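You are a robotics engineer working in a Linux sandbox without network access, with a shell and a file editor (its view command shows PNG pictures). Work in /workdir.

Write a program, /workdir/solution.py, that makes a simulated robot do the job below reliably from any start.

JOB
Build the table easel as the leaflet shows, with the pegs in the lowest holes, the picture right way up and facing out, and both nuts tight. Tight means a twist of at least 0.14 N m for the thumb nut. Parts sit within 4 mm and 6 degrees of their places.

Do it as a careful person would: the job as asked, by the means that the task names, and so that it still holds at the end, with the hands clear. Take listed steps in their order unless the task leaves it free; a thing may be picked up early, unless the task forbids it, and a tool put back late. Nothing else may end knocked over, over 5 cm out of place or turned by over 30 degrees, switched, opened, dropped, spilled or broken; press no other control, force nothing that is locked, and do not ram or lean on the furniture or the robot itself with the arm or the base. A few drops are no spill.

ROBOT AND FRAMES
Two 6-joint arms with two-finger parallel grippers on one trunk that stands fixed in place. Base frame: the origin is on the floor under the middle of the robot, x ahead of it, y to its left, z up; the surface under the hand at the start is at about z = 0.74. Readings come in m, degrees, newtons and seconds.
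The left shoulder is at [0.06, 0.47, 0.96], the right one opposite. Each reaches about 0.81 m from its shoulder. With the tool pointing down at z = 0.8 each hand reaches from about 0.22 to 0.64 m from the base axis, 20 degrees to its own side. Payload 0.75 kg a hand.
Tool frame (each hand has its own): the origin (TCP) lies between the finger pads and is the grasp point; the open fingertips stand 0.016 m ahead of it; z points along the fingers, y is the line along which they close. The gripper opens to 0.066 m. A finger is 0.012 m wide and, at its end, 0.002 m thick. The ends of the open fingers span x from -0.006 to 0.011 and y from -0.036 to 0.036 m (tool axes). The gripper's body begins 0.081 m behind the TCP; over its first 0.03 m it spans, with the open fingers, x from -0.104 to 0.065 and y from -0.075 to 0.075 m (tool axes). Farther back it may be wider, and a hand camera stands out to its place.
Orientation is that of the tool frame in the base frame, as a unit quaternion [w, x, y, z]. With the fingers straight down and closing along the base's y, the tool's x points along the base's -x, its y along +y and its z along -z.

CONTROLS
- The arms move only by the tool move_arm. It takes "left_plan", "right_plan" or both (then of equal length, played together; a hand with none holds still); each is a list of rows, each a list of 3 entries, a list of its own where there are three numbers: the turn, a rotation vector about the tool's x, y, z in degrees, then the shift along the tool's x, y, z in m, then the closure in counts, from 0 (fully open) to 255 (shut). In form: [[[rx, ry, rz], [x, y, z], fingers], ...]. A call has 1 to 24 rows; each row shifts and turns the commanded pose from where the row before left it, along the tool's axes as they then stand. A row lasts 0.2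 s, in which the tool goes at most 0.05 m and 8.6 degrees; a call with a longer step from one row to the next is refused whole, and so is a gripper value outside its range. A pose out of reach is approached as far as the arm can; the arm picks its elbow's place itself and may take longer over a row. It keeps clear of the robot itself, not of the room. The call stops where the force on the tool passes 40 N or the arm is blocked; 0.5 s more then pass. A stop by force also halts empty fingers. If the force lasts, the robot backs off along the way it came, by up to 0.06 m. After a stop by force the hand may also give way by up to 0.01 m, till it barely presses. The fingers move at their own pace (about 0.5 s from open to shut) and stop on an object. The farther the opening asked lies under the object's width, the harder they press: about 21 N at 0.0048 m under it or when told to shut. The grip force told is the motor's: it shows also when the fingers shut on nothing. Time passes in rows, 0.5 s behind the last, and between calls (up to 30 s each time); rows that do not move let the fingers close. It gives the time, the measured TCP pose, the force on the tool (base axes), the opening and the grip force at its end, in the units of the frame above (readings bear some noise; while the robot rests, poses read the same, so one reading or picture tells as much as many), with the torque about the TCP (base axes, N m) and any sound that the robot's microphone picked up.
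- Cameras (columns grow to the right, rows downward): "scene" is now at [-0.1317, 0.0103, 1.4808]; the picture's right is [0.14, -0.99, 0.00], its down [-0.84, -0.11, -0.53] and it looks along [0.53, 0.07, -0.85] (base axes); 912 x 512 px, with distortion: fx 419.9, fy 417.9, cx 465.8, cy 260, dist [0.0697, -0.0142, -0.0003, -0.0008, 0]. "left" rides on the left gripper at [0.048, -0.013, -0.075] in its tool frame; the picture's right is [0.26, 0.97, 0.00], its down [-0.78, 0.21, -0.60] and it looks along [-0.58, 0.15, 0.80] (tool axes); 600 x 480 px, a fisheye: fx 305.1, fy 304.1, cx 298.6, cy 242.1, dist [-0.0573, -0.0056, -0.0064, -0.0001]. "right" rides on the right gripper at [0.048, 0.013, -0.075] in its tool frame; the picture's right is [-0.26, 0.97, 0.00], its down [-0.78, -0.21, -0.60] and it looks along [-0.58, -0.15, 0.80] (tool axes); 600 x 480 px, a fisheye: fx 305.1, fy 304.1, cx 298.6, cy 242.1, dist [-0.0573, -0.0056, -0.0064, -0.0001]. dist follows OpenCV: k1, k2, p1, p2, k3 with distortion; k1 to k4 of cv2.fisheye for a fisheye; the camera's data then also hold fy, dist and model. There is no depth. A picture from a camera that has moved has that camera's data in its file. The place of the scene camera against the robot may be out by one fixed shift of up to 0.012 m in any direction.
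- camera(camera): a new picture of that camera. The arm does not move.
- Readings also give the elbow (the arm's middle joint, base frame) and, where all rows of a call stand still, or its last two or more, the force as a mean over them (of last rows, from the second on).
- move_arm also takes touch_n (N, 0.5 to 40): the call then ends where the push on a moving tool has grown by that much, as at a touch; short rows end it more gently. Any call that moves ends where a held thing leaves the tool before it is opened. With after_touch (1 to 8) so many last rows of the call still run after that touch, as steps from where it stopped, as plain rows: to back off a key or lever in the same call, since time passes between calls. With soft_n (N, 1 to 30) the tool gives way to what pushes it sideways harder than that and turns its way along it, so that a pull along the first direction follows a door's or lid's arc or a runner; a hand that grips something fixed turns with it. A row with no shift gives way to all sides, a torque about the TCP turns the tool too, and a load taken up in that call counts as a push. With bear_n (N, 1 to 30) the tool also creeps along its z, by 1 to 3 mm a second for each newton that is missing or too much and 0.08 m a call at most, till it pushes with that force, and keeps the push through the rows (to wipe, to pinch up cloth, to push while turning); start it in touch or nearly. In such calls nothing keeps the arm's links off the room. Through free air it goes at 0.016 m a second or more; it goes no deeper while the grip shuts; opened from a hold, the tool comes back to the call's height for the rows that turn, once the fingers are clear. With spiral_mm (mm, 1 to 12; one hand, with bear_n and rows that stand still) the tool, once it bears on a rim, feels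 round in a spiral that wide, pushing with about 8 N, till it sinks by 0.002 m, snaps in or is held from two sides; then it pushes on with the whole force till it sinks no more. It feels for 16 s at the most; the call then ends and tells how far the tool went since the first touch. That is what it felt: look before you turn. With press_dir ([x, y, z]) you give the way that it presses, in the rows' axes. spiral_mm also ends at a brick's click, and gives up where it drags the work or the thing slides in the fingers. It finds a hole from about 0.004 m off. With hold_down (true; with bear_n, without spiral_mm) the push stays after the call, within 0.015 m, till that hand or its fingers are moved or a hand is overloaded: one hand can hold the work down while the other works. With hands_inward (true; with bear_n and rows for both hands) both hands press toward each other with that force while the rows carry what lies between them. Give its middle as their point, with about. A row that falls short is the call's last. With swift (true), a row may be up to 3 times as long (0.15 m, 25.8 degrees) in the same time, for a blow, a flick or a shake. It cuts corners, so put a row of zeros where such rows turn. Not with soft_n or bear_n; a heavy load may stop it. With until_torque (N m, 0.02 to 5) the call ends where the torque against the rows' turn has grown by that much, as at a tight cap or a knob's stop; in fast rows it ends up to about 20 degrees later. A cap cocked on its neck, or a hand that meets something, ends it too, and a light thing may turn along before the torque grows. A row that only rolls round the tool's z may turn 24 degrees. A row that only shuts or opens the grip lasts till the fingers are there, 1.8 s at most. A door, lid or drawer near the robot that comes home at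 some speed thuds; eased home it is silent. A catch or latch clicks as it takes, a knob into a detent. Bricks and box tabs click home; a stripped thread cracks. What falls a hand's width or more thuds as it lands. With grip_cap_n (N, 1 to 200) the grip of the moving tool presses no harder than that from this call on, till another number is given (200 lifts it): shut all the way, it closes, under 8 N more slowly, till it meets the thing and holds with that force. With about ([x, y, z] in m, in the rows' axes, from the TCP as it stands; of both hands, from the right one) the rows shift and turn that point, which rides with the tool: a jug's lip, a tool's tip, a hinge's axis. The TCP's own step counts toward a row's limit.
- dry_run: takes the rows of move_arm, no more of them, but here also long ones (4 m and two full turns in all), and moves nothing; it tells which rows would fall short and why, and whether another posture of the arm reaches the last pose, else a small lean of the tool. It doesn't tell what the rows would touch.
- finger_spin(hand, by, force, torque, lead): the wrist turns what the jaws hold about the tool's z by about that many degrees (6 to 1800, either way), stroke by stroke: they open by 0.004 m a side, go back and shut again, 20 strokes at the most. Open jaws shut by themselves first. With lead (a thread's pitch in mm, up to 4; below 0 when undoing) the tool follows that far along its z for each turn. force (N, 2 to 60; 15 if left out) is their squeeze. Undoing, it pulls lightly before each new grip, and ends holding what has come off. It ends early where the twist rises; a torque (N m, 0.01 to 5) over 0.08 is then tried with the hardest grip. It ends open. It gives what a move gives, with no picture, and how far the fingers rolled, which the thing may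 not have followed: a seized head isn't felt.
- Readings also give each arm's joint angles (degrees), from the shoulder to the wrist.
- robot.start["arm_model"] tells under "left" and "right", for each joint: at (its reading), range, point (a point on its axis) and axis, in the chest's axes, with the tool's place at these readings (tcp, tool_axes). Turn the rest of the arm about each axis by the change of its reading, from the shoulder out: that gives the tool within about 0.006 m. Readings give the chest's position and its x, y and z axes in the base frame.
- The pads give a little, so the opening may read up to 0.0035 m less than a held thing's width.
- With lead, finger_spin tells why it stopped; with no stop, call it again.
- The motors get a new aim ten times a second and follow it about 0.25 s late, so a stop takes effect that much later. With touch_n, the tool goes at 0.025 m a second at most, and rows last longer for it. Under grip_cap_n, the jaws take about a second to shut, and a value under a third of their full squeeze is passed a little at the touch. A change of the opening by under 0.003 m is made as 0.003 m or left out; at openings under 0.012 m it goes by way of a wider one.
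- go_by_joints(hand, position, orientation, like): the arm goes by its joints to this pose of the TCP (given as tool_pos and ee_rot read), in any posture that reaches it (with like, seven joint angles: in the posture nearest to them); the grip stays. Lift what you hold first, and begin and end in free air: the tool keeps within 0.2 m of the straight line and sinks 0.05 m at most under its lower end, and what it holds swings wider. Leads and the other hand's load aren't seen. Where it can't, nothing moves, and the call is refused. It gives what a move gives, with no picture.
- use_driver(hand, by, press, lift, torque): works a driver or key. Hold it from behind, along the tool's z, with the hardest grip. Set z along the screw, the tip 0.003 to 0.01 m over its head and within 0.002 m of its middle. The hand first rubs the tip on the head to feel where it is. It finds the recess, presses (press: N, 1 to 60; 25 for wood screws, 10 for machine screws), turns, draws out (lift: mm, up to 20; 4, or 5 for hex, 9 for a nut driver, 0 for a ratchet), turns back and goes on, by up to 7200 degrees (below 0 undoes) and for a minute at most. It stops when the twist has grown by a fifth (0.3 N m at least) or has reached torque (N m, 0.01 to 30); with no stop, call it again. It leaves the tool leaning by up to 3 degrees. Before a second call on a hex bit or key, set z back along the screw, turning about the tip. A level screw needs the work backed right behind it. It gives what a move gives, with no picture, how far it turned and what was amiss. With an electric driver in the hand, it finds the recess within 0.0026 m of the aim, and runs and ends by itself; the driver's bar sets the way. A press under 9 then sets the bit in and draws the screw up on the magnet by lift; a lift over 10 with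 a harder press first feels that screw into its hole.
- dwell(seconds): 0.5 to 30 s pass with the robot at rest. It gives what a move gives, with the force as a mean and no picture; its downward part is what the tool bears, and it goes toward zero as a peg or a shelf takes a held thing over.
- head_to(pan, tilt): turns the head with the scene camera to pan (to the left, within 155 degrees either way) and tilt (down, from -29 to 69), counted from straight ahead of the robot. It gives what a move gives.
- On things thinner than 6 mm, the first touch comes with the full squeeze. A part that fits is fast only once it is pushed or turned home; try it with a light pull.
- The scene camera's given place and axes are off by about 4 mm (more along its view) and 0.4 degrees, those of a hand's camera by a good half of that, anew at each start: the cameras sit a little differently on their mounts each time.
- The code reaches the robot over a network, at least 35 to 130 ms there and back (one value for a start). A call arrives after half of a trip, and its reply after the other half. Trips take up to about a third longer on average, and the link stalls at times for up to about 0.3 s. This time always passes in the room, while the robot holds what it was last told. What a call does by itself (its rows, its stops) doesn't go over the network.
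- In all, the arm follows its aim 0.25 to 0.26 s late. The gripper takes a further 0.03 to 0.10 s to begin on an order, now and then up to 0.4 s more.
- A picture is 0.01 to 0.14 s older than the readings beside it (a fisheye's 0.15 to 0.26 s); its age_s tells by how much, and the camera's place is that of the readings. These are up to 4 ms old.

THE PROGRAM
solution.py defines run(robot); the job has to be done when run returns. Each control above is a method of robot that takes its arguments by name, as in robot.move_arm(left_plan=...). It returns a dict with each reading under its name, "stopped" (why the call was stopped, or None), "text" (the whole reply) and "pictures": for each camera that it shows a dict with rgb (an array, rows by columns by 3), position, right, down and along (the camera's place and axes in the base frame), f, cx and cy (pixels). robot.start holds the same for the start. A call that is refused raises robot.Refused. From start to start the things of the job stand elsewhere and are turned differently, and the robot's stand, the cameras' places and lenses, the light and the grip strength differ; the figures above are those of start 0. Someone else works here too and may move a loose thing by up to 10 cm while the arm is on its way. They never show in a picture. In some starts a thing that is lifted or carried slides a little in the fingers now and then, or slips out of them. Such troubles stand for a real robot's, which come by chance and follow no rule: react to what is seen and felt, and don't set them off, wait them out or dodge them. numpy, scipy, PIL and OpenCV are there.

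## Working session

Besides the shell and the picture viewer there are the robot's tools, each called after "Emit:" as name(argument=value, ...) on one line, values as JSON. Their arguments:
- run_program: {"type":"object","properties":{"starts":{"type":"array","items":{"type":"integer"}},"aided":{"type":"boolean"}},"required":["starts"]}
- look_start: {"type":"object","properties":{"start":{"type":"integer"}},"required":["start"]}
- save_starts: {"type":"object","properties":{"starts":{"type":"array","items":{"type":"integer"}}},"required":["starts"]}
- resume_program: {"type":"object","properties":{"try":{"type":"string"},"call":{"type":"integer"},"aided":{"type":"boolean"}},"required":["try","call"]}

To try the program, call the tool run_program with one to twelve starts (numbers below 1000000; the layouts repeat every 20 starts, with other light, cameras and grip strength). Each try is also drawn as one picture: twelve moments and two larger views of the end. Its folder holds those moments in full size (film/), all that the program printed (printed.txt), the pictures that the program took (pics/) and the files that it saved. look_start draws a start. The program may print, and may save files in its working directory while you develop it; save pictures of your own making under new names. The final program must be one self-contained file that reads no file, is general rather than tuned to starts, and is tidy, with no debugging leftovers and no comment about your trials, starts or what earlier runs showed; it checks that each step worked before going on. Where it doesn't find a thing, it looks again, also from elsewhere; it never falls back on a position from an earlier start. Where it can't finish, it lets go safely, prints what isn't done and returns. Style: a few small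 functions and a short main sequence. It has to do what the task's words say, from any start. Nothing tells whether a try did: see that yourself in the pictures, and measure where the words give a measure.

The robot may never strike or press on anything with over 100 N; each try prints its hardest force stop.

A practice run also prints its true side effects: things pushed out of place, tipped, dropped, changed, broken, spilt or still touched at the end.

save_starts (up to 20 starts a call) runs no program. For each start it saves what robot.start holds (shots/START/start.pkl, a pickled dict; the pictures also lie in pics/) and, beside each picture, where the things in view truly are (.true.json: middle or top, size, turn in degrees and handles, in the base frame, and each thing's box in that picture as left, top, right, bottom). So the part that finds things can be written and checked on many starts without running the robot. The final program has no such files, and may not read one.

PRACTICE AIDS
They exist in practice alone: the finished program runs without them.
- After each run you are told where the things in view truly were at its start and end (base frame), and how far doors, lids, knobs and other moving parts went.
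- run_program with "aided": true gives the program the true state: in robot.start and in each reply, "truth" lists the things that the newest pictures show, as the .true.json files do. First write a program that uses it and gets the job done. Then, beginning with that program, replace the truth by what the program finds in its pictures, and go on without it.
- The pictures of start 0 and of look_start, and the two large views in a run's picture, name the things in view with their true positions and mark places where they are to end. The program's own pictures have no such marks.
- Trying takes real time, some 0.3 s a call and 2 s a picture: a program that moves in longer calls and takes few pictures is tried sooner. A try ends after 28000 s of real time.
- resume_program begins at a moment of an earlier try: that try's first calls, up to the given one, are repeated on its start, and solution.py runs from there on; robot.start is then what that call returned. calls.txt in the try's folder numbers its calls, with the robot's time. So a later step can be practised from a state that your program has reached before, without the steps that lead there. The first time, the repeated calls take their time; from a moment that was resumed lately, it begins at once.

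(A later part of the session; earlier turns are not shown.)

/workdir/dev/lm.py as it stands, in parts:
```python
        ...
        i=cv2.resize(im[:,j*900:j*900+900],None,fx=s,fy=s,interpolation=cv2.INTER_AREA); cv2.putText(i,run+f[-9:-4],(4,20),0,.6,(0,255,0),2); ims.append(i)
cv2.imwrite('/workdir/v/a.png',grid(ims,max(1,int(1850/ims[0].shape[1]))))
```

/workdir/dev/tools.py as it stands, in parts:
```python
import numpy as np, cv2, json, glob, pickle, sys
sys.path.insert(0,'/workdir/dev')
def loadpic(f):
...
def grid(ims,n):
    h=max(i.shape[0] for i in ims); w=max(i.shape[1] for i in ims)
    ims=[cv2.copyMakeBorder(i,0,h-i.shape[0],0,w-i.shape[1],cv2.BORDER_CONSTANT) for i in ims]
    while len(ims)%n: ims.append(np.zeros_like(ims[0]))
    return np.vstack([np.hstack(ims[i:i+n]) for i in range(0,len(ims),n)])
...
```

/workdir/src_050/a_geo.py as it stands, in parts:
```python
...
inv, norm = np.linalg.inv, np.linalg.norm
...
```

Emit:
run_program(starts=[104,106,109,110,112,116,118,119,108,100,111,115], aided=false)

```text
start 104: the program ran to its end; ended at 2531 s after 1646 calls; force stops 0; side effects: none; picture: runs/050_start104/film.png
truly, at the start (base frame, m): easel upright middle [0.428, 0.165, 0.769], turned -90.0 degrees; ledge peg middle [0.478, 0.343, 0.777], turned -90.0 degrees; easel upright middle [0.428, 0.215, 0.769], turned -90.0 degrees; ledge peg middle [0.478, 0.287, 0.777], turned -90.0 degrees; canvas ledge middle [0.343, -0.265, 0.761], turned -90.0 degrees; flower canvas middle [0.564, -0.265, 0.812], turned -90.0 degrees; canvas clamp bar middle [0.427, -0.265, 0.762], turned -90.0 degrees; easel head rail middle [0.499, -0.265, 0.764], turned -90.0 degrees; blue dipper pot middle [0.555, 0.362, 0.772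], turned 139.0 degrees; thumb nut middle [0.421, 0.281, 0.756], turned 63.0 degrees; thumb nut middle [0.399, 0.387, 0.756], turned 0.0 degrees; easel base middle [0.469, 0.0, 0.776], turned -90.0 degrees; easel work board middle [0.439, 0.0, 0.764], turned -90.0 degrees; blue tray middle [0.699, -0.185, 0.752], turned -90.0 degrees; easel leaflet middle [0.744, 0.301, 0.873], turned -84.0 degrees
truly, at the end (base frame, m): easel upright middle [0.502, -0.06, 0.897], turned 90.0 degrees; easel upright middle [0.502, 0.059, 0.897], turned 90.0 degrees; canvas ledge middle [0.484, 0.0, 0.85], turned -90.0 degrees; flower canvas middle [0.485, 0.001, 0.918], turned -90.0 degrees; canvas clamp bar middle [0.506, 0.0, 0.983], turned -90.0 degrees; easel head rail middle [0.52, 0.001, 1.016], turned -89.0 degrees; blue dipper pot middle [0.391, -0.001, 0.779], turned 57.0 degrees; thumb nut middle [0.522, -0.06, 1.029], turned -46.0 degrees; thumb nut middle [0.522, 0.059, 1.029], turned -51.0 degrees; painted red t-shirt middle [0.427, -0.616, 0.772], its own corners (two of the hem, then the upper outer ends) [[0.348, -0.62, 0.741], [0.42, -0.612, 0.741], [0.476, -0.714, 0.741], [0.372, -0.539, 0.741]], the middle of its top edge [0.511, -0.638, 0.745], 21% lying open
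Trouble with an upright: the left arm fell short: stopped in row 6 (left hand): the held thing left the tool; the commanded pose is now the measured one.
Trouble with a thumb nut: the left arm fell short: stopped in row 5 (left hand): the held thing left the tool; the commanded pose is now the measured one.

start 106: the program ran to its end; ended at 2775 s after 1987 calls; force stops 0; side effects: none; picture: runs/050_start106/film.png
truly, at the start (base frame, m): easel upright middle [0.478, 0.115, 0.769], turned -90.0 degrees; ledge peg middle [0.528, 0.293, 0.777], turned -90.0 degrees; easel upright middle [0.478, 0.165, 0.769], turned -90.0 degrees; ledge peg middle [0.528, 0.237, 0.777], turned -90.0 degrees; canvas ledge middle [0.393, -0.315, 0.761], turned -90.0 degrees; flower canvas middle [0.614, -0.315, 0.812], turned -90.0 degrees; canvas clamp bar middle [0.477, -0.315, 0.762], turned -90.0 degrees; easel head rail middle [0.549, -0.315, 0.764], turned -90.0 degrees; blue dipper pot middle [0.373, 0.24, 0.772], turned 79.0 degrees; thumb nut middle [0.433, 0.239, 0.756], turned -18.0 degrees; thumb nut middle [0.346, 0.342, 0.756], turned -175.0 degrees; easel base middle [0.519, -0.05, 0.776], turned -90.0 degrees; easel work board middle [0.489, -0.05, 0.764], turned -90.0 degrees
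truly, at the end (base frame, m): easel upright middle [0.538, -0.082, 0.897], turned -93.0 degrees; ledge peg middle [0.528, 0.038, 0.83], turned -92.0 degrees; easel upright middle [0.544, 0.037, 0.897], turned 87.0 degrees; ledge peg middle [0.521, -0.081, 0.83], turned -89.0 degrees; canvas ledge middle [0.523, -0.021, 0.85], turned -93.0 degrees; flower canvas middle [0.525, -0.02, 0.918], turned -93.0 degrees; canvas clamp bar middle [0.545, -0.022, 0.983], turned -93.0 degrees; easel head rail middle [0.559, -0.023, 1.016], turned -92.0 degrees; blue dipper pot middle [0.429, -0.016, 0.779], turned 17.0 degrees; thumb nut middle [0.558, -0.082, 1.029], turned -142.0 degrees; thumb nut middle [0.564, 0.036, 1.029], turned 126.0 degrees; painted red t-shirt middle [0.477, -0.666, 0.772], its own corners (two of the hem, then the upper outer ends) [[0.398, -0.67, 0.741], [0.47, -0.662, 0.741], [0.526, -0.764, 0.741], [0.422, -0.589, 0.741]], the middle of its top edge [0.561, -0.688, 0.745], 21% lying open

start 109: the program ran to its end; ended at 2531 s after 1690 calls; force stops 0; side effects: none; picture: runs/050_start109/film.png
truly, at the start (base frame, m): easel upright middle [0.478, 0.115, 0.769], turned -90.0 degrees; ledge peg middle [0.528, 0.293, 0.777], turned -90.0 degrees; easel upright middle [0.478, 0.165, 0.769], turned -90.0 degrees; ledge peg middle [0.528, 0.237, 0.777], turned -90.0 degrees; canvas ledge middle [0.393, -0.315, 0.761], turned -90.0 degrees; flower canvas middle [0.614, -0.315, 0.812], turned -90.0 degrees; canvas clamp bar middle [0.477, -0.315, 0.762], turned -90.0 degrees; easel head rail middle [0.549, -0.315, 0.764], turned -90.0 degrees; blue dipper pot middle [0.541, 0.363, 0.769], turned 85.0 degrees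; thumb nut middle [0.349, 0.252, 0.756], turned -56.0 degrees; thumb nut middle [0.438, 0.275, 0.756], turned -124.0 degrees; easel base middle [0.519, -0.05, 0.776], turned -90.0 degrees; easel work board middle [0.489, -0.05, 0.764], turned -90.0 degrees
truly, at the end (base frame, m): easel upright middle [0.526, -0.084, 0.897], turned -90.0 degrees; ledge peg middle [0.51, 0.036, 0.83], turned -89.0 degrees; easel upright middle [0.526, 0.036, 0.897], turned 90.0 degrees; canvas ledge middle [0.508, -0.024, 0.85], turned -90.0 degrees; flower canvas middle [0.51, -0.023, 0.918], turned -90.0 degrees; canvas clamp bar middle [0.53, -0.024, 0.983], turned -90.0 degrees; easel head rail middle [0.544, -0.025, 1.016], turned -89.0 degrees; blue dipper pot middle [0.415, -0.025, 0.779], turned 83.0 degrees; thumb nut middle [0.546, -0.084, 1.029], turned 85.0 degrees; thumb nut middle [0.546, 0.036, 1.029], turned 168.0 degrees; painted red t-shirt middle [0.477, -0.666, 0.772], its own corners (two of the hem, then the upper outer ends) [[0.398, -0.67, 0.741], [0.47, -0.662, 0.741], [0.526, -0.764, 0.741], [0.422, -0.589, 0.741]], the middle of its top edge [0.561, -0.688, 0.745], 21% lying open

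start 110: the program ran to its end; ended at 2342 s after 1578 calls; force stops 0; side effects: none; picture: runs/050_start110/film.png
truly, at the start (base frame, m): easel upright middle [0.378, 0.215, 0.769], turned -90.0 degrees; ledge peg middle [0.428, 0.393, 0.777], turned -90.0 degrees; easel upright middle [0.378, 0.265, 0.769], turned -90.0 degrees; ledge peg middle [0.428, 0.337, 0.777], turned -90.0 degrees; canvas ledge middle [0.293, -0.215, 0.761], turned -90.0 degrees; flower canvas middle [0.514, -0.215, 0.812], turned -90.0 degrees; canvas clamp bar middle [0.377, -0.215, 0.762], turned -90.0 degrees; easel head rail middle [0.452, -0.168, 0.763], turned 81.0 degrees; blue dipper pot middle [0.519, 0.387, 0.772], turned 41.0 degrees; thumb nut middle [0.258, 0.373, 0.756], turned 131.0 degrees; thumb nut middle [0.317, 0.44, 0.756], turned -170.0 degrees; easel base middle [0.419, 0.05, 0.776], turned -90.0 degrees; easel work board middle [0.389, 0.05, 0.764], turned -90.0 degrees; easel leaflet middle [0.694, 0.304, 0.873], turned -87.0 degrees
truly, at the end (base frame, m): easel upright middle [0.459, -0.007, 0.898], turned 88.0 degrees; easel upright middle [0.463, 0.113, 0.898], turned 87.0 degrees; ledge peg middle [0.443, -0.006, 0.83], turned -90.0 degrees; canvas ledge middle [0.443, 0.054, 0.85], turned -92.0 degrees; flower canvas middle [0.446, 0.052, 0.918], turned -92.0 degrees; canvas clamp bar middle [0.465, 0.053, 0.983], turned -92.0 degrees; easel head rail middle [0.479, 0.052, 1.016], turned 88.0 degrees; blue dipper pot middle [0.351, 0.056, 0.779], turned -81.0 degrees; thumb nut middle [0.482, 0.112, 1.03], turned 127.0 degrees; thumb nut middle [0.477, -0.007, 1.03], turned 140.0 degrees; painted red t-shirt middle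 [0.377, -0.566, 0.772], its own corners (two of the hem, then the upper outer ends) [[0.298, -0.57, 0.741], [0.37, -0.562, 0.741], [0.426, -0.664, 0.741], [0.322, -0.489, 0.741]], the middle of its top edge [0.461, -0.588, 0.745], 21% lying open; fabric paint middle [0.374, -0.86, 0.831], turned -90.0 degrees; folded painted t-shirt middle [0.395, -0.855, 0.771], turned -89.0 degrees
Trouble with the head rail: it binds.

start 112: the program ran to its end; ended at 2596 s after 1763 calls; force stops 0; side effects: none; picture: runs/050_start112/film.png
truly, at the start (base frame, m): easel upright middle [0.478, 0.165, 0.769], turned -90.0 degrees; ledge peg middle [0.528, 0.343, 0.777], turned -90.0 degrees; easel upright middle [0.478, 0.215, 0.769], turned -90.0 degrees; ledge peg middle [0.528, 0.287, 0.777], turned -90.0 degrees; canvas ledge middle [0.362, -0.217, 0.761], turned -91.0 degrees; flower canvas middle [0.614, -0.265, 0.812], turned -90.0 degrees; canvas clamp bar middle [0.477, -0.265, 0.762], turned -90.0 degrees; easel head rail middle [0.538, -0.222, 0.764], turned 90.0 degrees; blue dipper pot middle [0.574, 0.393, 0.772], turned -16.0 degrees; thumb nut middle [0.503, 0.261, 0.756], turned 141.0 degrees; thumb nut middle [0.438, 0.317, 0.756], turned 31.0 degrees; easel base middle [0.519, 0.0, 0.776], turned -90.0 degrees; easel work board middle [0.489, 0.0, 0.764], turned -90.0 degrees
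truly, at the end (base frame, m): easel upright middle [0.556, -0.06, 0.897], turned -90.0 degrees; easel upright middle [0.555, 0.059, 0.897], turned 90.0 degrees; canvas ledge middle [0.537, -0.001, 0.85], turned -90.0 degrees; flower canvas middle [0.539, -0.001, 0.918], turned -90.0 degrees; canvas clamp bar middle [0.56, -0.001, 0.982], turned -90.0 degrees; easel head rail middle [0.574, -0.001, 1.016], turned 91.0 degrees; blue dipper pot middle [0.444, -0.001, 0.779], turned -92.0 degrees; thumb nut middle [0.576, -0.06, 1.029], turned 46.0 degrees; thumb nut middle [0.576, 0.059, 1.029], turned -27.0 degrees; painted red t-shirt middle [0.477, -0.616, 0.772], its own corners (two of the hem, then the upper outer ends) [[0.398, -0.62, 0.741], [0.47, -0.612, 0.741], [0.526, -0.714, 0.741], [0.422, -0.539, 0.741]], the middle of its top edge [0.561, -0.638, 0.745], 21% lying open

start 116: the program ran to its end; ended at 2689 s after 1790 calls; force stops 0; side effects: none; picture: runs/050_start116/film.png
truly, at the start (base frame, m): easel upright middle [0.478, 0.115, 0.769], turned -90.0 degrees; ledge peg middle [0.528, 0.293, 0.777], turned -90.0 degrees; easel upright middle [0.478, 0.165, 0.769], turned -90.0 degrees; ledge peg middle [0.528, 0.237, 0.777], turned -90.0 degrees; canvas ledge middle [0.393, -0.315, 0.761], turned -90.0 degrees; flower canvas middle [0.614, -0.315, 0.812], turned -90.0 degrees; canvas clamp bar middle [0.477, -0.315, 0.762], turned -90.0 degrees; easel head rail middle [0.549, -0.315, 0.764], turned -90.0 degrees; blue dipper pot middle [0.553, 0.344, 0.772], turned 102.0 degrees; thumb nut middle [0.364, 0.234, 0.756], turned 100.0 degrees; thumb nut middle [0.491, 0.336, 0.756], turned 146.0 degrees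; easel base middle [0.519, -0.05, 0.776], turned -90.0 degrees; easel work board middle [0.489, -0.05, 0.764], turned -90.0 degrees
truly, at the end (base frame, m): easel upright middle [0.534, -0.083, 0.897], turned -90.0 degrees; ledge peg middle [0.518, 0.037, 0.83], turned -85.0 degrees; easel upright middle [0.534, 0.037, 0.897], turned 90.0 degrees; canvas ledge middle [0.516, -0.023, 0.85], turned -90.0 degrees; flower canvas middle [0.517, -0.023, 0.918], turned -90.0 degrees; canvas clamp bar middle [0.538, -0.023, 0.983], turned -90.0 degrees; easel head rail middle [0.552, -0.023, 1.016], turned -89.0 degrees; blue dipper pot middle [0.423, -0.024, 0.779], turned 165.0 degrees; thumb nut middle [0.554, -0.083, 1.029], turned 47.0 degrees; thumb nut middle [0.553, 0.037, 1.029], turned 66.0 degrees; painted red t-shirt middle [0.477, -0.666, 0.772], its own corners (two of the hem, then the upper outer ends) [[0.398, -0.67, 0.741], [0.47, -0.662, 0.741], [0.526, -0.764, 0.741], [0.422, -0.589, 0.741]], the middle of its top edge [0.561, -0.688, 0.745], 21% lying open
Trouble with a thumb nut: it is not where it was.

start 118: the program ran to its end; ended at 2880 s after 1924 calls; force stops 0; side effects: none; picture: runs/050_start118/film.png
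truly, at the start (base frame, m): easel upright middle [0.478, 0.115, 0.769], turned -90.0 degrees; ledge peg middle [0.528, 0.293, 0.777], turned -90.0 degrees; easel upright middle [0.478, 0.165, 0.769], turned -90.0 degrees; ledge peg middle [0.528, 0.237, 0.777], turned -90.0 degrees; canvas ledge middle [0.393, -0.315, 0.761], turned -90.0 degrees; flower canvas middle [0.614, -0.315, 0.812], turned -90.0 degrees; canvas clamp bar middle [0.477, -0.315, 0.762], turned -90.0 degrees; easel head rail middle [0.576, -0.32, 0.755], turned 92.0 degrees; blue dipper pot middle [0.485, 0.346, 0.772], turned -131.0 degrees; thumb nut middle [0.362, 0.202, 0.756], turned 83.0 degrees; thumb nut middle [0.373, 0.252, 0.756], turned 60.0 degrees; easel base middle [0.519, -0.05, 0.776], turned -90.0 degrees; easel work board middle [0.489, -0.05, 0.764], turned -90.0 degrees; blue tray middle [0.749, -0.235, 0.752], turned -90.0 degrees
truly, at the end (base frame, m): easel upright middle [0.53, -0.084, 0.897], turned -91.0 degrees; ledge peg middle [0.517, 0.036, 0.83], turned -90.0 degrees; easel upright middle [0.533, 0.036, 0.897], turned 88.0 degrees; canvas ledge middle [0.513, -0.024, 0.85], turned -91.0 degrees; flower canvas middle [0.515, -0.024, 0.918], turned -91.0 degrees; canvas clamp bar middle [0.536, -0.024, 0.982], turned -91.0 degrees; easel head rail middle [0.55, -0.025, 1.016], turned 89.0 degrees; blue dipper pot middle [0.42, -0.022, 0.779], turned -100.0 degrees; thumb nut middle [0.553, 0.035, 1.029], turned -109.0 degrees; thumb nut middle [0.55, -0.084, 1.029], turned 164.0 degrees; painted red t-shirt middle [0.477, -0.666, 0.772], its own corners (two of the hem, then the upper outer ends) [[0.398, -0.67, 0.741], [0.47, -0.662, 0.741], [0.526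, -0.764, 0.741], [0.422, -0.589, 0.741]], the middle of its top edge [0.561, -0.688, 0.745], 21% lying open
Trouble with a peg: it has turned in the fingers.
Trouble with the canvas: the right arm fell short: stopped in row 6 (right hand): the held thing left the tool; the commanded pose is now the measured one.

start 119: the program ran to its end; ended at 2390 s after 1564 calls; force stops 0; side effects: none; picture: runs/050_start119/film.png
truly, at the start (base frame, m): easel upright middle [0.328, 0.165, 0.769], turned -90.0 degrees; ledge peg middle [0.378, 0.343, 0.777], turned -90.0 degrees; easel upright middle [0.328, 0.215, 0.769], turned -90.0 degrees; ledge peg middle [0.378, 0.287, 0.777], turned -90.0 degrees; canvas ledge middle [0.243, -0.265, 0.761], turned -90.0 degrees; flower canvas middle [0.464, -0.265, 0.812], turned -90.0 degrees; canvas clamp bar middle [0.327, -0.265, 0.762], turned -90.0 degrees; easel head rail middle [0.399, -0.265, 0.764], turned -90.0 degrees; blue dipper pot middle [0.235, 0.355, 0.772], turned -100.0 degrees; thumb nut middle [0.33, 0.268, 0.756], turned -33.0 degrees; thumb nut middle [0.342, 0.39, 0.756], turned 83.0 degrees; easel base middle [0.369, 0.0, 0.776], turned -90.0 degrees; easel work board middle [0.339, 0.0, 0.764], turned -90.0 degrees; easel leaflet middle [0.668, 0.18, 0.873], turned -100.0 degrees
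truly, at the end (base frame, m): easel upright middle [0.409, -0.063, 0.897], turned 92.0 degrees; easel upright middle [0.405, 0.057, 0.897], turned 92.0 degrees; ledge peg middle [0.393, -0.064, 0.83], turned -84.0 degrees; canvas ledge middle [0.39, -0.004, 0.85], turned -88.0 degrees; flower canvas middle [0.393, -0.001, 0.918], turned -88.0 degrees; canvas clamp bar middle [0.412, -0.003, 0.983], turned -88.0 degrees; easel head rail middle [0.426, -0.003, 1.016], turned -88.0 degrees; blue dipper pot middle [0.296, -0.007, 0.779], turned 13.0 degrees; thumb nut middle [0.425, 0.057, 1.029], turned 57.0 degrees; thumb nut middle [0.429, -0.062, 1.03], turned 13.0 degrees; painted red t-shirt middle [0.327, -0.616, 0.772], its own corners (two of the hem, then the upper outer ends) [[0.248, -0.62, 0.741], [0.32, -0.612, 0.741], [0.376, -0.714, 0.741], [0.272, -0.539, 0.741]], the middle of its top edge [0.411, -0.638, 0.745], 21% lying open
Trouble with a peg: it cannot be put in as it is held.
Trouble with the clamp bar: it pushes the easel along.

start 108: the program ran to its end; ended at 2265 s after 1437 calls; force stops 0; side effects: none; picture: runs/050_start108/film.png
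truly, at the start (base frame, m): easel upright middle [0.328, 0.165, 0.769], turned -90.0 degrees; ledge peg middle [0.378, 0.343, 0.777], turned -90.0 degrees; easel upright middle [0.328, 0.215, 0.769], turned -90.0 degrees; ledge peg middle [0.378, 0.287, 0.777], turned -90.0 degrees; canvas ledge middle [0.243, -0.265, 0.761], turned -90.0 degrees; flower canvas middle [0.464, -0.265, 0.812], turned -90.0 degrees; canvas clamp bar middle [0.327, -0.265, 0.762], turned -90.0 degrees; easel head rail middle [0.399, -0.265, 0.764], turned -90.0 degrees; blue dipper pot middle [0.471, 0.411, 0.769], turned -144.0 degrees; thumb nut middle [0.323, 0.276, 0.756], turned -116.0 degrees; thumb nut middle [0.273, 0.384, 0.756], turned -69.0 degrees; easel base middle [0.369, 0.0, 0.776], turned -90.0 degrees; easel work board middle [0.339, 0.0, 0.764], turned -90.0 degrees; blue tray middle [0.599, -0.185, 0.752], turned -90.0 degrees; easel leaflet middle [0.651, 0.213, 0.873], turned -96.0 degrees
truly, at the end (base frame, m): easel upright middle [0.406, -0.059, 0.898], turned 87.0 degrees; ledge peg middle [0.396, 0.061, 0.83], turned -69.0 degrees; easel upright middle [0.412, 0.06, 0.897], turned 87.0 degrees; canvas ledge middle [0.391, 0.001, 0.85], turned -93.0 degrees; flower canvas middle [0.394, 0.0, 0.918], turned -93.0 degrees; canvas clamp bar middle [0.413, 0.0, 0.983], turned -93.0 degrees; easel head rail middle [0.427, -0.001, 1.016], turned -92.0 degrees; blue dipper pot middle [0.299, 0.005, 0.779], turned 137.0 degrees; thumb nut middle [0.425, -0.06, 1.03], turned -12.0 degrees; thumb nut middle [0.431, 0.059, 1.03], turned -147.0 degrees; painted red t-shirt middle [0.327, -0.616, 0.772], its own corners (two of the hem, then the upper outer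 ends) [[0.248, -0.62, 0.741], [0.32, -0.612, 0.741], [0.376, -0.714, 0.741], [0.272, -0.539, 0.741]], the middle of its top edge [0.411, -0.638, 0.745], 21% lying open
Trouble with a peg: it cannot be put in as it is held.

start 100: the program ran to its end; ended at 2427 s after 1562 calls; force stops 0; side effects: none; picture: runs/050_start100/film.png
truly, at the start (base frame, m): easel upright middle [0.328, 0.215, 0.769], turned -90.0 degrees; ledge peg middle [0.378, 0.393, 0.777], turned -90.0 degrees; easel upright middle [0.328, 0.265, 0.769], turned -90.0 degrees; ledge peg middle [0.378, 0.337, 0.777], turned -90.0 degrees; canvas ledge middle [0.243, -0.215, 0.761], turned -90.0 degrees; flower canvas middle [0.464, -0.215, 0.812], turned -90.0 degrees; canvas clamp bar middle [0.327, -0.215, 0.762], turned -90.0 degrees; easel head rail middle [0.369, -0.235, 0.76], turned 92.0 degrees; blue dipper pot middle [0.445, 0.326, 0.772], turned 108.0 degrees; thumb nut middle [0.315, 0.319, 0.756], turned 177.0 degrees; thumb nut middle [0.325, 0.414, 0.756], turned 87.0 degrees; easel base middle [0.369, 0.05, 0.776], turned -90.0 degrees; easel work board middle [0.339, 0.05, 0.764], turned -90.0 degrees; easel leaflet middle [0.629, 0.321, 0.873], turned -95.0 degrees; blue tray middle [0.599, -0.135, 0.752], turned -90.0 degrees
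truly, at the end (base frame, m): easel upright middle [0.411, -0.02, 0.897], turned 92.0 degrees; easel upright middle [0.407, 0.099, 0.897], turned 92.0 degrees; canvas ledge middle [0.391, 0.039, 0.85], turned -88.0 degrees; flower canvas middle [0.393, 0.038, 0.918], turned -88.0 degrees; canvas clamp bar middle [0.413, 0.039, 0.983], turned -88.0 degrees; easel head rail middle [0.428, 0.041, 1.016], turned 92.0 degrees; blue dipper pot middle [0.298, 0.035, 0.779], turned -149.0 degrees; thumb nut middle [0.427, 0.1, 1.029], turned -49.0 degrees; thumb nut middle [0.431, -0.02, 1.029], turned 21.0 degrees; painted red t-shirt middle [0.327, -0.566, 0.772], its own corners (two of the hem, then the upper outer ends) [[0.248, -0.57, 0.741], [0.32, -0.562, 0.741], [0.376, -0.664, 0.741], [0.272, -0.489, 0.741]], the middle of its top edge [0.411, -0.588, 0.745], 21% lying open; fabric paint middle [0.324, -0.86, 0.831], turned -90.0 degrees; easel leaflet middle [0.629, 0.321, 0.873], turned -95.0 degrees; folded painted t-shirt middle [0.345, -0.855, 0.771], turned -89.0 degrees
Trouble with the pot: it binds.

start 111: the program ran to its end; ended at 2530 s after 1829 calls; force stops 0; side effects: none; picture: runs/050_start111/film.png
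truly, at the start (base frame, m): easel upright middle [0.478, 0.115, 0.769], turned -90.0 degrees; ledge peg middle [0.528, 0.293, 0.777], turned -90.0 degrees; easel upright middle [0.478, 0.165, 0.769], turned -90.0 degrees; ledge peg middle [0.528, 0.237, 0.777], turned -90.0 degrees; canvas ledge middle [0.385, -0.332, 0.761], turned -104.0 degrees; flower canvas middle [0.614, -0.315, 0.812], turned -90.0 degrees; canvas clamp bar middle [0.477, -0.315, 0.762], turned -90.0 degrees; easel head rail middle [0.549, -0.315, 0.764], turned -90.0 degrees; blue dipper pot middle [0.596, 0.296, 0.772], turned 81.0 degrees; thumb nut middle [0.373, 0.219, 0.756], turned -52.0 degrees; thumb nut middle [0.481, 0.258, 0.756], turned -157.0 degrees; easel base middle [0.519, -0.05, 0.776], turned -90.0 degrees; easel work board middle [0.489, -0.05, 0.764], turned -90.0 degrees
truly, at the end (base frame, m): easel upright middle [0.532, -0.083, 0.897], turned -92.0 degrees; ledge peg middle [0.519, 0.037, 0.83], turned -93.0 degrees; easel upright middle [0.535, 0.036, 0.897], turned 88.0 degrees; canvas ledge middle [0.515, -0.023, 0.85], turned -92.0 degrees; flower canvas middle [0.517, -0.024, 0.918], turned -92.0 degrees; canvas clamp bar middle [0.537, -0.024, 0.983], turned -92.0 degrees; easel head rail middle [0.552, -0.023, 1.016], turned -91.0 degrees; blue dipper pot middle [0.422, -0.021, 0.779], turned 15.0 degrees; thumb nut middle [0.551, -0.084, 1.029], turned -132.0 degrees; thumb nut middle [0.555, 0.035, 1.029], turned 30.0 degrees; painted red t-shirt middle [0.477, -0.666, 0.772], its own corners (two of the hem, then the upper outer ends) [[0.398, -0.67, 0.741], [0.47, -0.662, 0.741], [0.526, -0.764, 0.741], [0.422, -0.589, 0.741]], the middle of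 its top edge [0.561, -0.688, 0.745], 21% lying open

start 115: the program ran to its end; ended at 2543 s after 1645 calls; force stops 0; side effects: none; picture: runs/050_start115/film.png
truly, at the start (base frame, m): easel upright middle [0.428, 0.115, 0.769], turned -90.0 degrees; ledge peg middle [0.478, 0.293, 0.777], turned -90.0 degrees; easel upright middle [0.428, 0.165, 0.769], turned -90.0 degrees; ledge peg middle [0.478, 0.237, 0.777], turned -90.0 degrees; canvas ledge middle [0.323, -0.368, 0.761], turned 84.0 degrees; flower canvas middle [0.564, -0.315, 0.812], turned -90.0 degrees; canvas clamp bar middle [0.427, -0.315, 0.762], turned -90.0 degrees; easel head rail middle [0.499, -0.315, 0.764], turned -90.0 degrees; blue dipper pot middle [0.503, 0.364, 0.769], turned -30.0 degrees; thumb nut middle [0.436, 0.232, 0.756], turned 89.0 degrees; thumb nut middle [0.373, 0.364, 0.753], turned 175.0 degrees; easel base middle [0.469, -0.05, 0.776], turned -90.0 degrees; easel work board middle [0.439, -0.05, 0.764], turned -90.0 degrees; blue tray middle [0.699, -0.235, 0.752], turned -90.0 degrees
truly, at the end (base frame, m): easel upright middle [0.47, -0.077, 0.898], turned -91.0 degrees; easel upright middle [0.473, 0.042, 0.898], turned 89.0 degrees; ledge peg middle [0.455, -0.077, 0.83], turned -88.0 degrees; canvas ledge middle [0.454, -0.017, 0.85], turned -91.0 degrees; flower canvas middle [0.456, -0.019, 0.918], turned -92.0 degrees; canvas clamp bar middle [0.475, -0.018, 0.983], turned -91.0 degrees; easel head rail middle [0.489, -0.018, 1.016], turned -91.0 degrees; blue dipper pot middle [0.362, -0.016, 0.779], turned -76.0 degrees; thumb nut middle [0.489, -0.078, 1.03], turned 38.0 degrees; thumb nut middle [0.492,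 0.041, 1.03], turned -99.0 degrees; painted red t-shirt middle [0.427, -0.666, 0.772], its own corners (two of the hem, then the upper outer ends) [[0.348, -0.67, 0.741], [0.42, -0.662, 0.741], [0.476, -0.764, 0.741], [0.372, -0.589, 0.741]], the middle of its top edge [0.511, -0.688, 0.745], 21% lying open
Trouble with the clamp bar: it is not where it was.
```

```bash
cd /workdir; cat dev/z34.py; ls runs/050_start104 | head; ls runs/050_start104/film; cat runs/050_start104/printed.txt; head -c 600 runs/050_start104/calls.txt; cat src/j_nut.py | sed -n 1,90p
```

```text
"true end state relative to the uprights, from the last truths"
import pickle,sys,numpy as np
def go(run):
    T=pickle.load(open('/workdir/runs/%s/truth.pkl'%run,'rb'))[-14:]
    out={}
    for call,t,cam,th in T:
        ups=sorted([x for x in th if x['name']=='easel upright' and x['centre'][2]>0.88],key=lambda x:x['centre'][1])
        if len(ups)<2: continue
        a,b=(np.array(u['centre'])*1000 for u in ups); y=(b-a)/np.linalg.norm(b-a); x=np.array([y[1],-y[0],0]); m=(a+b)/2
        out.setdefault('up',[]).append((0,np.linalg.norm(b-a),m[2],max(u['tilt'] for u in ups)))
        for p in th:
            d=np.array(p['centre'])*1000-m; n=p['name'].split()[-1]
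            if n in('peg','nut'): n+=str(int(d@y>0))
            if n in ('peg0','peg1','nut0','nut1','ledge','canvas','bar','rail','pot'): out.setdefault(n,[]).append((d@x,d@y,p['centre'][2]*1000,p['tilt']))
    print(run,' | '.join('%s %s'%(k,' '.join('%.1f'%v for v in np.mean(out[k],0))) for k in ('up','peg0','peg1','ledge','canvas','bar','rail','pot') if k in out), [round(np.mean(out[k],0)[2],1) for k in ('nut0','nut1') if k in out])
for r in sys.argv[1:]: go(r)
calls.txt
film
film.png
pics
printed.txt
solution.py
00_0s.png
01_55s.png
02_134s.png
03_234s.png
04_366s.png
05_570s.png
06_924s.png
07_1138s.png
08_1397s.png
09_1719s.png
10_2113s.png
11_2531s.png
Trouble with an upright: the left arm fell short: stopped in row 6 (left hand): the held thing left the tool; the commanded pose is now the measured one.
Trouble with a thumb nut: the left arm fell short: stopped in row 5 (left hand): the held thing left the tool; the commanded pose is now the measured one.
1 0.1 s camera
2 1.5 s go_by_joints
3 6.3 s move_arm
4 7.1 s move_arm
5 7.9 s go_by_joints
6 13.4 s move_arm
7 15.4 s move_arm
8 16.2 s move_arm
9 21.8 s move_arm
10 22.5 s move_arm
11 23.3 s move_arm
12 23.4 s camera
13 30.5 s move_arm
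14 33.1 s move_arm
15 33.9 s move_arm
16 34.7 s move_arm
17 34.7 s camera
18 41.5 s move_arm
19 46.2 s move_arm
20 47.0 s move_arm
21 47.8 s move_arm
22 47.9 s camera
23 54.6 s move_arm
24 59.8 s move_arm
25 60.6 s move_arm
26 61.4 s move_arm
27 61.5 s camera
28 68.6 s move_arm
29 69.9 s move_arm
30 70.7 s move_arm
31 71.5 s move_arm
32 71.6 s camera
33 77.6 s 

# ---------------------------------------------------------------- tightening

TWISTS = pinches([Z * 12], Y, -Z, range(24, 73, 6), 27.5, 5.5)
NOTCH, TIGHT = 7.5, 0.2


def widest_swing(cell, nut):
    """The arm that can best swing round the nut, and its tool poses in the nut's frame, clockwise."""
    obstacles, swings = cell.obstacles(None, nut), []

    def free(arm, T):
        postures = [arm.solve(nut.T @ pose(Z * height) @ T) for height in (4, -7)]
        return all(q is not None and slack(q) > 4.5 for q in postures) and obstacles.gap(arm.body(postures[1], 42)[:3]) > 8

    for arm, grasp in product(cell.arms, TWISTS):
        flagged = [(free(arm, T), T) for T in (turn(-Z * angle) @ grasp.T for angle in np.arange(0, 360, NOTCH))]
        swings += [(arm, [T for _, T in run][:21]) for ok, run in groupby(flagged * 2, key=lambda f: f[0]) if ok]
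    arm, swing = max(swings, key=lambda s: (len(s[1]) - 1) * -s[1][0][2, 2], default=(None, []))
    if len(swing) < 4:
        raise Trouble("there is no room to turn it")
    return arm, swing


def regrip(cell, arm, nut, swing, force):
    """Swings the open hand back and grips the nut."""
    nearest = np.argmin([norm(spin_of(inv(nut.T @ T) @ arm.hand.T)) for T in swing])
    arm.follow([nut.T @ T for T in swing[nearest::-1]])
    stir(cell, [arm], nut, PLAY[NUT])
    arm.settle(nut.T @ swing[0], PAD, 1.2, 12)
    log('regrip',force,'err',(inv(nut.T)@arm.hand.T@inv(swing[0]))[:3,3],'h %.2f'%offset(cell,nut)[2,3],'base',six(inv(cell.board.T)@cell.base.T)[[0,1,5]])
    arm.rest()
    arm.grip(0, force)
    if not 22 < arm.width < 30:
        raise Trouble("the fingers missed it")


def twist(cell, arm, nut):
    """The torque about the nut's axis, from the mean of some readings of the last joint's."""
    axis, torque = chain(arm.mount, arm.q)[-1][:3, 2], np.array(arm.torque)
    for _ in range(3):
        cell.note(cell.robot.dwell(seconds=0.5))
        torque += arm.torque
    return torque @ axis / 4 / (nut.T[:3, 2] @ axis)


def stroke(cell, arm, nut, swing, hard):
    """Turns the nut, bearing down a little, till the swing ends or the nut resists. Gives how surely it resisted early on:
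    2 if its corners forced the jaws open or the easel turned with it, 1 if the wrist lagged under the twist."""
    regrip(cell, arm, nut, swing, 200 if hard else 8)
    poses = [nut.T @ pose(-Z * min(1, k / 2)) @ T for k, T in enumerate(swing)][1:]
    pace, narrowest = 2 if hard else 7, arm.width
    for first in range(0, len(poses), pace):
        stretch = poses[first:first + pace]
        arm.follow(stretch)
        lag, narrowest = spin_of(inv(arm.hand.T) @ stretch[-1])[2], min(narrowest, arm.width)
        astray = norm(np.cross(at(arm.hand.T, PAD) - at(stretch[-1], PAD), nut.T[:3, 2])) > 3.3
        felt = twist(cell, arm, nut) if hard and lag > 0.7 else 0
        resistance = 2 if arm.width > narrowest + 0.6 or (astray and lag > 0.5) else int(felt > TIGHT)
        log('  felt %.2f'%felt,'w %.1f'%arm.width,'lag %.2f'%lag,'d %.1f'%norm(np.cross(at(arm.hand.T,PAD)-at(stretch[-1],PAD),nut.T[:3,2])),'r',resistance)
        if resistance or astray:
            break
    log('stroke',hard,'deg',NOTCH*min(first+pace,len(poses)),resistance)
    arm.rest()
    arm.grip(42)
    return resistance * (first * NOTCH < 60)


def tighten(cell, nut):
    """Runs a nut down with a light grip, then goes on with the hardest till it resists fresh grips again and again."""
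    arm, swing = widest_swing(cell, nut)
    sweep, sureness = NOTCH * (len(swing) - 1), 0
    log('swing',arm.name,sweep,'lean %.0f'%(np.arccos(-swing[0][2,2])/RAD))
    cell.park(cell.other(arm))
    arm.grip(42)
    arm.travel(arm.posture(nut.T @ swing[0] @ pose(-Z * 25)))
    stir(cell, [arm], nut, PLAY[NUT])
    arm.settle(nut.T @ swing[0], PAD, 2)
    for _ in range(int(480 * offset(cell, nut)[2, 3] / sweep)):
        if offset(cell, nut)[2, 3] > 1.3:
            stroke(cell, arm, nut, swing, False)
    snap(cell,'seated',(swing,))
    for _ in range(int(1200 / sweep) + 8):
        resistance = stroke(cell, arm, nut, swing, True)
        sureness = sureness + resistance if resistance else 0
        if sureness >= 3 and offset(cell, nut)[2, 3] < 2:
            return withdraw(arm, 0)
    raise Trouble("it does not get tight")
```

View /workdir/runs/050_start104/film.png

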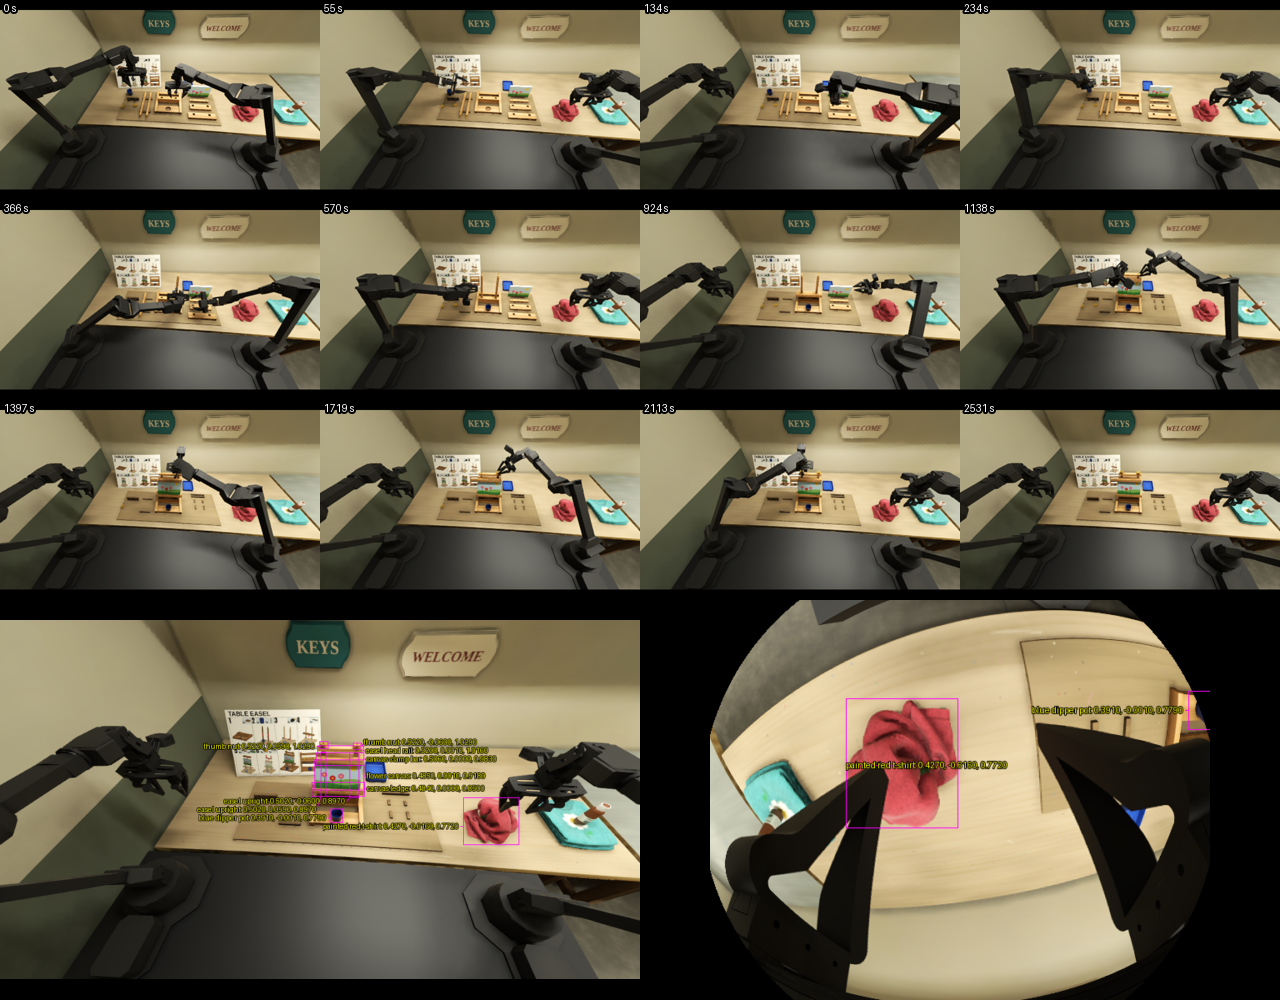

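```bash
cd /workdir; cat > dev/z62.py <<'E'
import numpy as np
# up0, up1, ledge, canvas, clamp, rail, pot, nutA, nutB, pegs
D={104:[(502,-60,897),(502,59,897),(484,0,850),(485,1,918),(506,0,983),(520,1,1016),(391,-1,779),(522,-60,1029),(522,59,1029)],
106:[(538,-82,897),(544,37,897),(523,-21,850),(525,-20,918),(545,-22,983),(559,-23,1016),(429,-16,779),(558,-82,1029),(564,36,1029),(528,38,830),(521,-81,830)],
109:[(526,-84,897),(526,36,897),(508,-24,850),(510,-23,918),(530,-24,983),(544,-25,1016),(415,-25,779),(546,-84,1029),(546,36,1029),(510,36,830)],
110:[(459,-7,898),(463,113,898),(443,54,850),(446,52,918),(465,53,983),(479,52,1016),(351,56,779),(477,-7,1030),(482,112,1030),(443,-6,830)],
112:[(556,-60,897),(555,59,897),(537,-1,850),(539,-1,918),(560,-1,982),(574,-1,1016),(444,-1,779),(576,-60,1029),(576,59,1029)],
116:[(534,-83,897),(534,37,897),(516,-23,850),(517,-23,918),(538,-23,983),(552,-23,1016),(423,-24,779),(554,-83,1029),(553,37,1029),(518,37,830)],
118:[(530,-84,897),(533,36,897),(513,-24,850),(515,-24,918),(536,-24,982),(550,-25,1016),(420,-22,779),(550,-84,1029),(553,35,1029),(517,36,830)],
119:[(409,-63,897),(405,57,897),(390,-4,850),(393,-1,918),(412,-3,983),(426,-3,1016),(296,-7,779),(429,-62,1030),(425,57,1029),(393,-64,830)],
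108:[(406,-59,898),(412,60,897),(391,1,850),(394,0,918),(413,0,983),(427,-1,1016),(299,5,779),(425,-60,1030),(431,59,1030),(396,61,830)],
100:[(411,-20,897),(407,99,897),(391,39,850),(393,38,918),(413,39,983),(428,41,1016),(298,35,779),(431,-20,1029),(427,100,1029)],
111:[(532,-83,897),(535,36,897),(515,-23,850),(517,-24,918),(537,-24,983),(552,-23,1016),(422,-21,779),(551,-84,1029),(555,35,1029),(519,37,830)],
115:[(470,-77,898),(473,42,898),(454,-17,850),(456,-19,918),(475,-18,983),(489,-18,1016),(362,-16,779),(489,-78,1030),(492,41,1030),(455,-77,830)]}
for s,P in D.items():
    P=np.array(P,float); y=(P[1]-P[0])/np.linalg.norm(P[1]-P[0]); x=np.array([y[1],-y[0],0]); m=(P[0]+P[1])/2
    print(s,' | '.join('%s %.0f %.0f %.0f'%(n,(p-m)@x,(p-m)@y,p[2]) for n,p in zip('ledge canvas clamp rail pot nut nut peg peg'.split(),P[2:])))
E
python dev/z62.py
python - <<'E'
import cv2,glob,numpy as np,sys
sys.path.insert(0,'/workdir/dev')
from tools import grid
ims=[]
for s in (104,106,109,110,112,116,118,119,108,100,111,115):
    im=cv2.imread(glob.glob('/workdir/runs/050_start%d/film/11_*'%s)[0]); h,w=im.shape[:2]
    b,g,r=[im[...,k].astype(int) for k in range(3)]
    c=im[int(h*.22):int(h*.78),int(w*.36):int(w*.66)]
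    c=cv2.resize(c,(330,345),interpolation=cv2.INTER_CUBIC); cv2.putText(c,str(s),(4,20),0,.7,(0,255,0),2); ims.append(c)
cv2.imwrite('/workdir/v/a.png',grid(ims,4)); print(im.shape)
E
```

```text
104 ledge -18 0 850 | canvas -17 2 918 | clamp 4 0 983 | rail 18 2 1016 | pot -111 -0 779 | nut 20 -60 1029 | nut 20 60 1029
106 ledge -18 1 850 | canvas -16 2 918 | clamp 4 1 983 | rail 18 0 1016 | pot -112 1 779 | nut 20 -59 1029 | nut 20 60 1029 | peg -16 60 830 | peg -17 -59 830
109 ledge -18 0 850 | canvas -16 1 918 | clamp 4 0 983 | rail 18 -1 1016 | pot -111 -1 779 | nut 20 -60 1029 | nut 20 60 1029 | peg -16 60 830
110 ledge -18 0 850 | canvas -15 -1 918 | clamp 4 0 983 | rail 18 -0 1016 | pot -110 -1 779 | nut 18 -59 1030 | nut 19 60 1030 | peg -16 -60 830
112 ledge -19 -0 850 | canvas -17 -0 918 | clamp 4 -1 982 | rail 18 -1 1016 | pot -112 0 779 | nut 20 -60 1029 | nut 21 59 1029
116 ledge -18 0 850 | canvas -17 0 918 | clamp 4 0 983 | rail 18 0 1016 | pot -111 -1 779 | nut 20 -60 1029 | nut 19 60 1029 | peg -16 60 830
118 ledge -18 -0 850 | canvas -16 -0 918 | clamp 4 0 982 | rail 19 -1 1016 | pot -112 -1 779 | nut 20 -60 1029 | nut 20 60 1029 | peg -16 60 830
119 ledge -17 -0 850 | canvas -14 2 918 | clamp 5 -0 983 | rail 19 -1 1016 | pot -111 -0 779 | nut 20 -60 1030 | nut 20 59 1029 | peg -16 -60 830
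108 ledge -18 -0 850 | canvas -15 -1 918 | clamp 4 -1 983 | rail 18 -2 1016 | pot -110 -0 779 | nut 19 -61 1030 | nut 19 58 1030 | peg -16 60 830
100 ledge -18 0 850 | canvas -16 -1 918 | clamp 4 -1 983 | rail 19 1 1016 | pot -111 -1 779 | nut 20 -60 1029 | nut 20 60 1029
111 ledge -19 0 850 | canvas -16 -1 918 | clamp 4 -0 983 | rail 18 1 1016 | pot -112 -0 779 | nut 19 -60 1029 | nut 20 59 1029 | peg -16 60 830
115 ledge -18 0 850 | canvas -15 -2 918 | clamp 4 -0 983 | rail 18 -0 1016 | pot -110 -1 779 | nut 19 -60 1030 | nut 19 59 1030 | peg -15 -60 830
(400, 640, 3)
```

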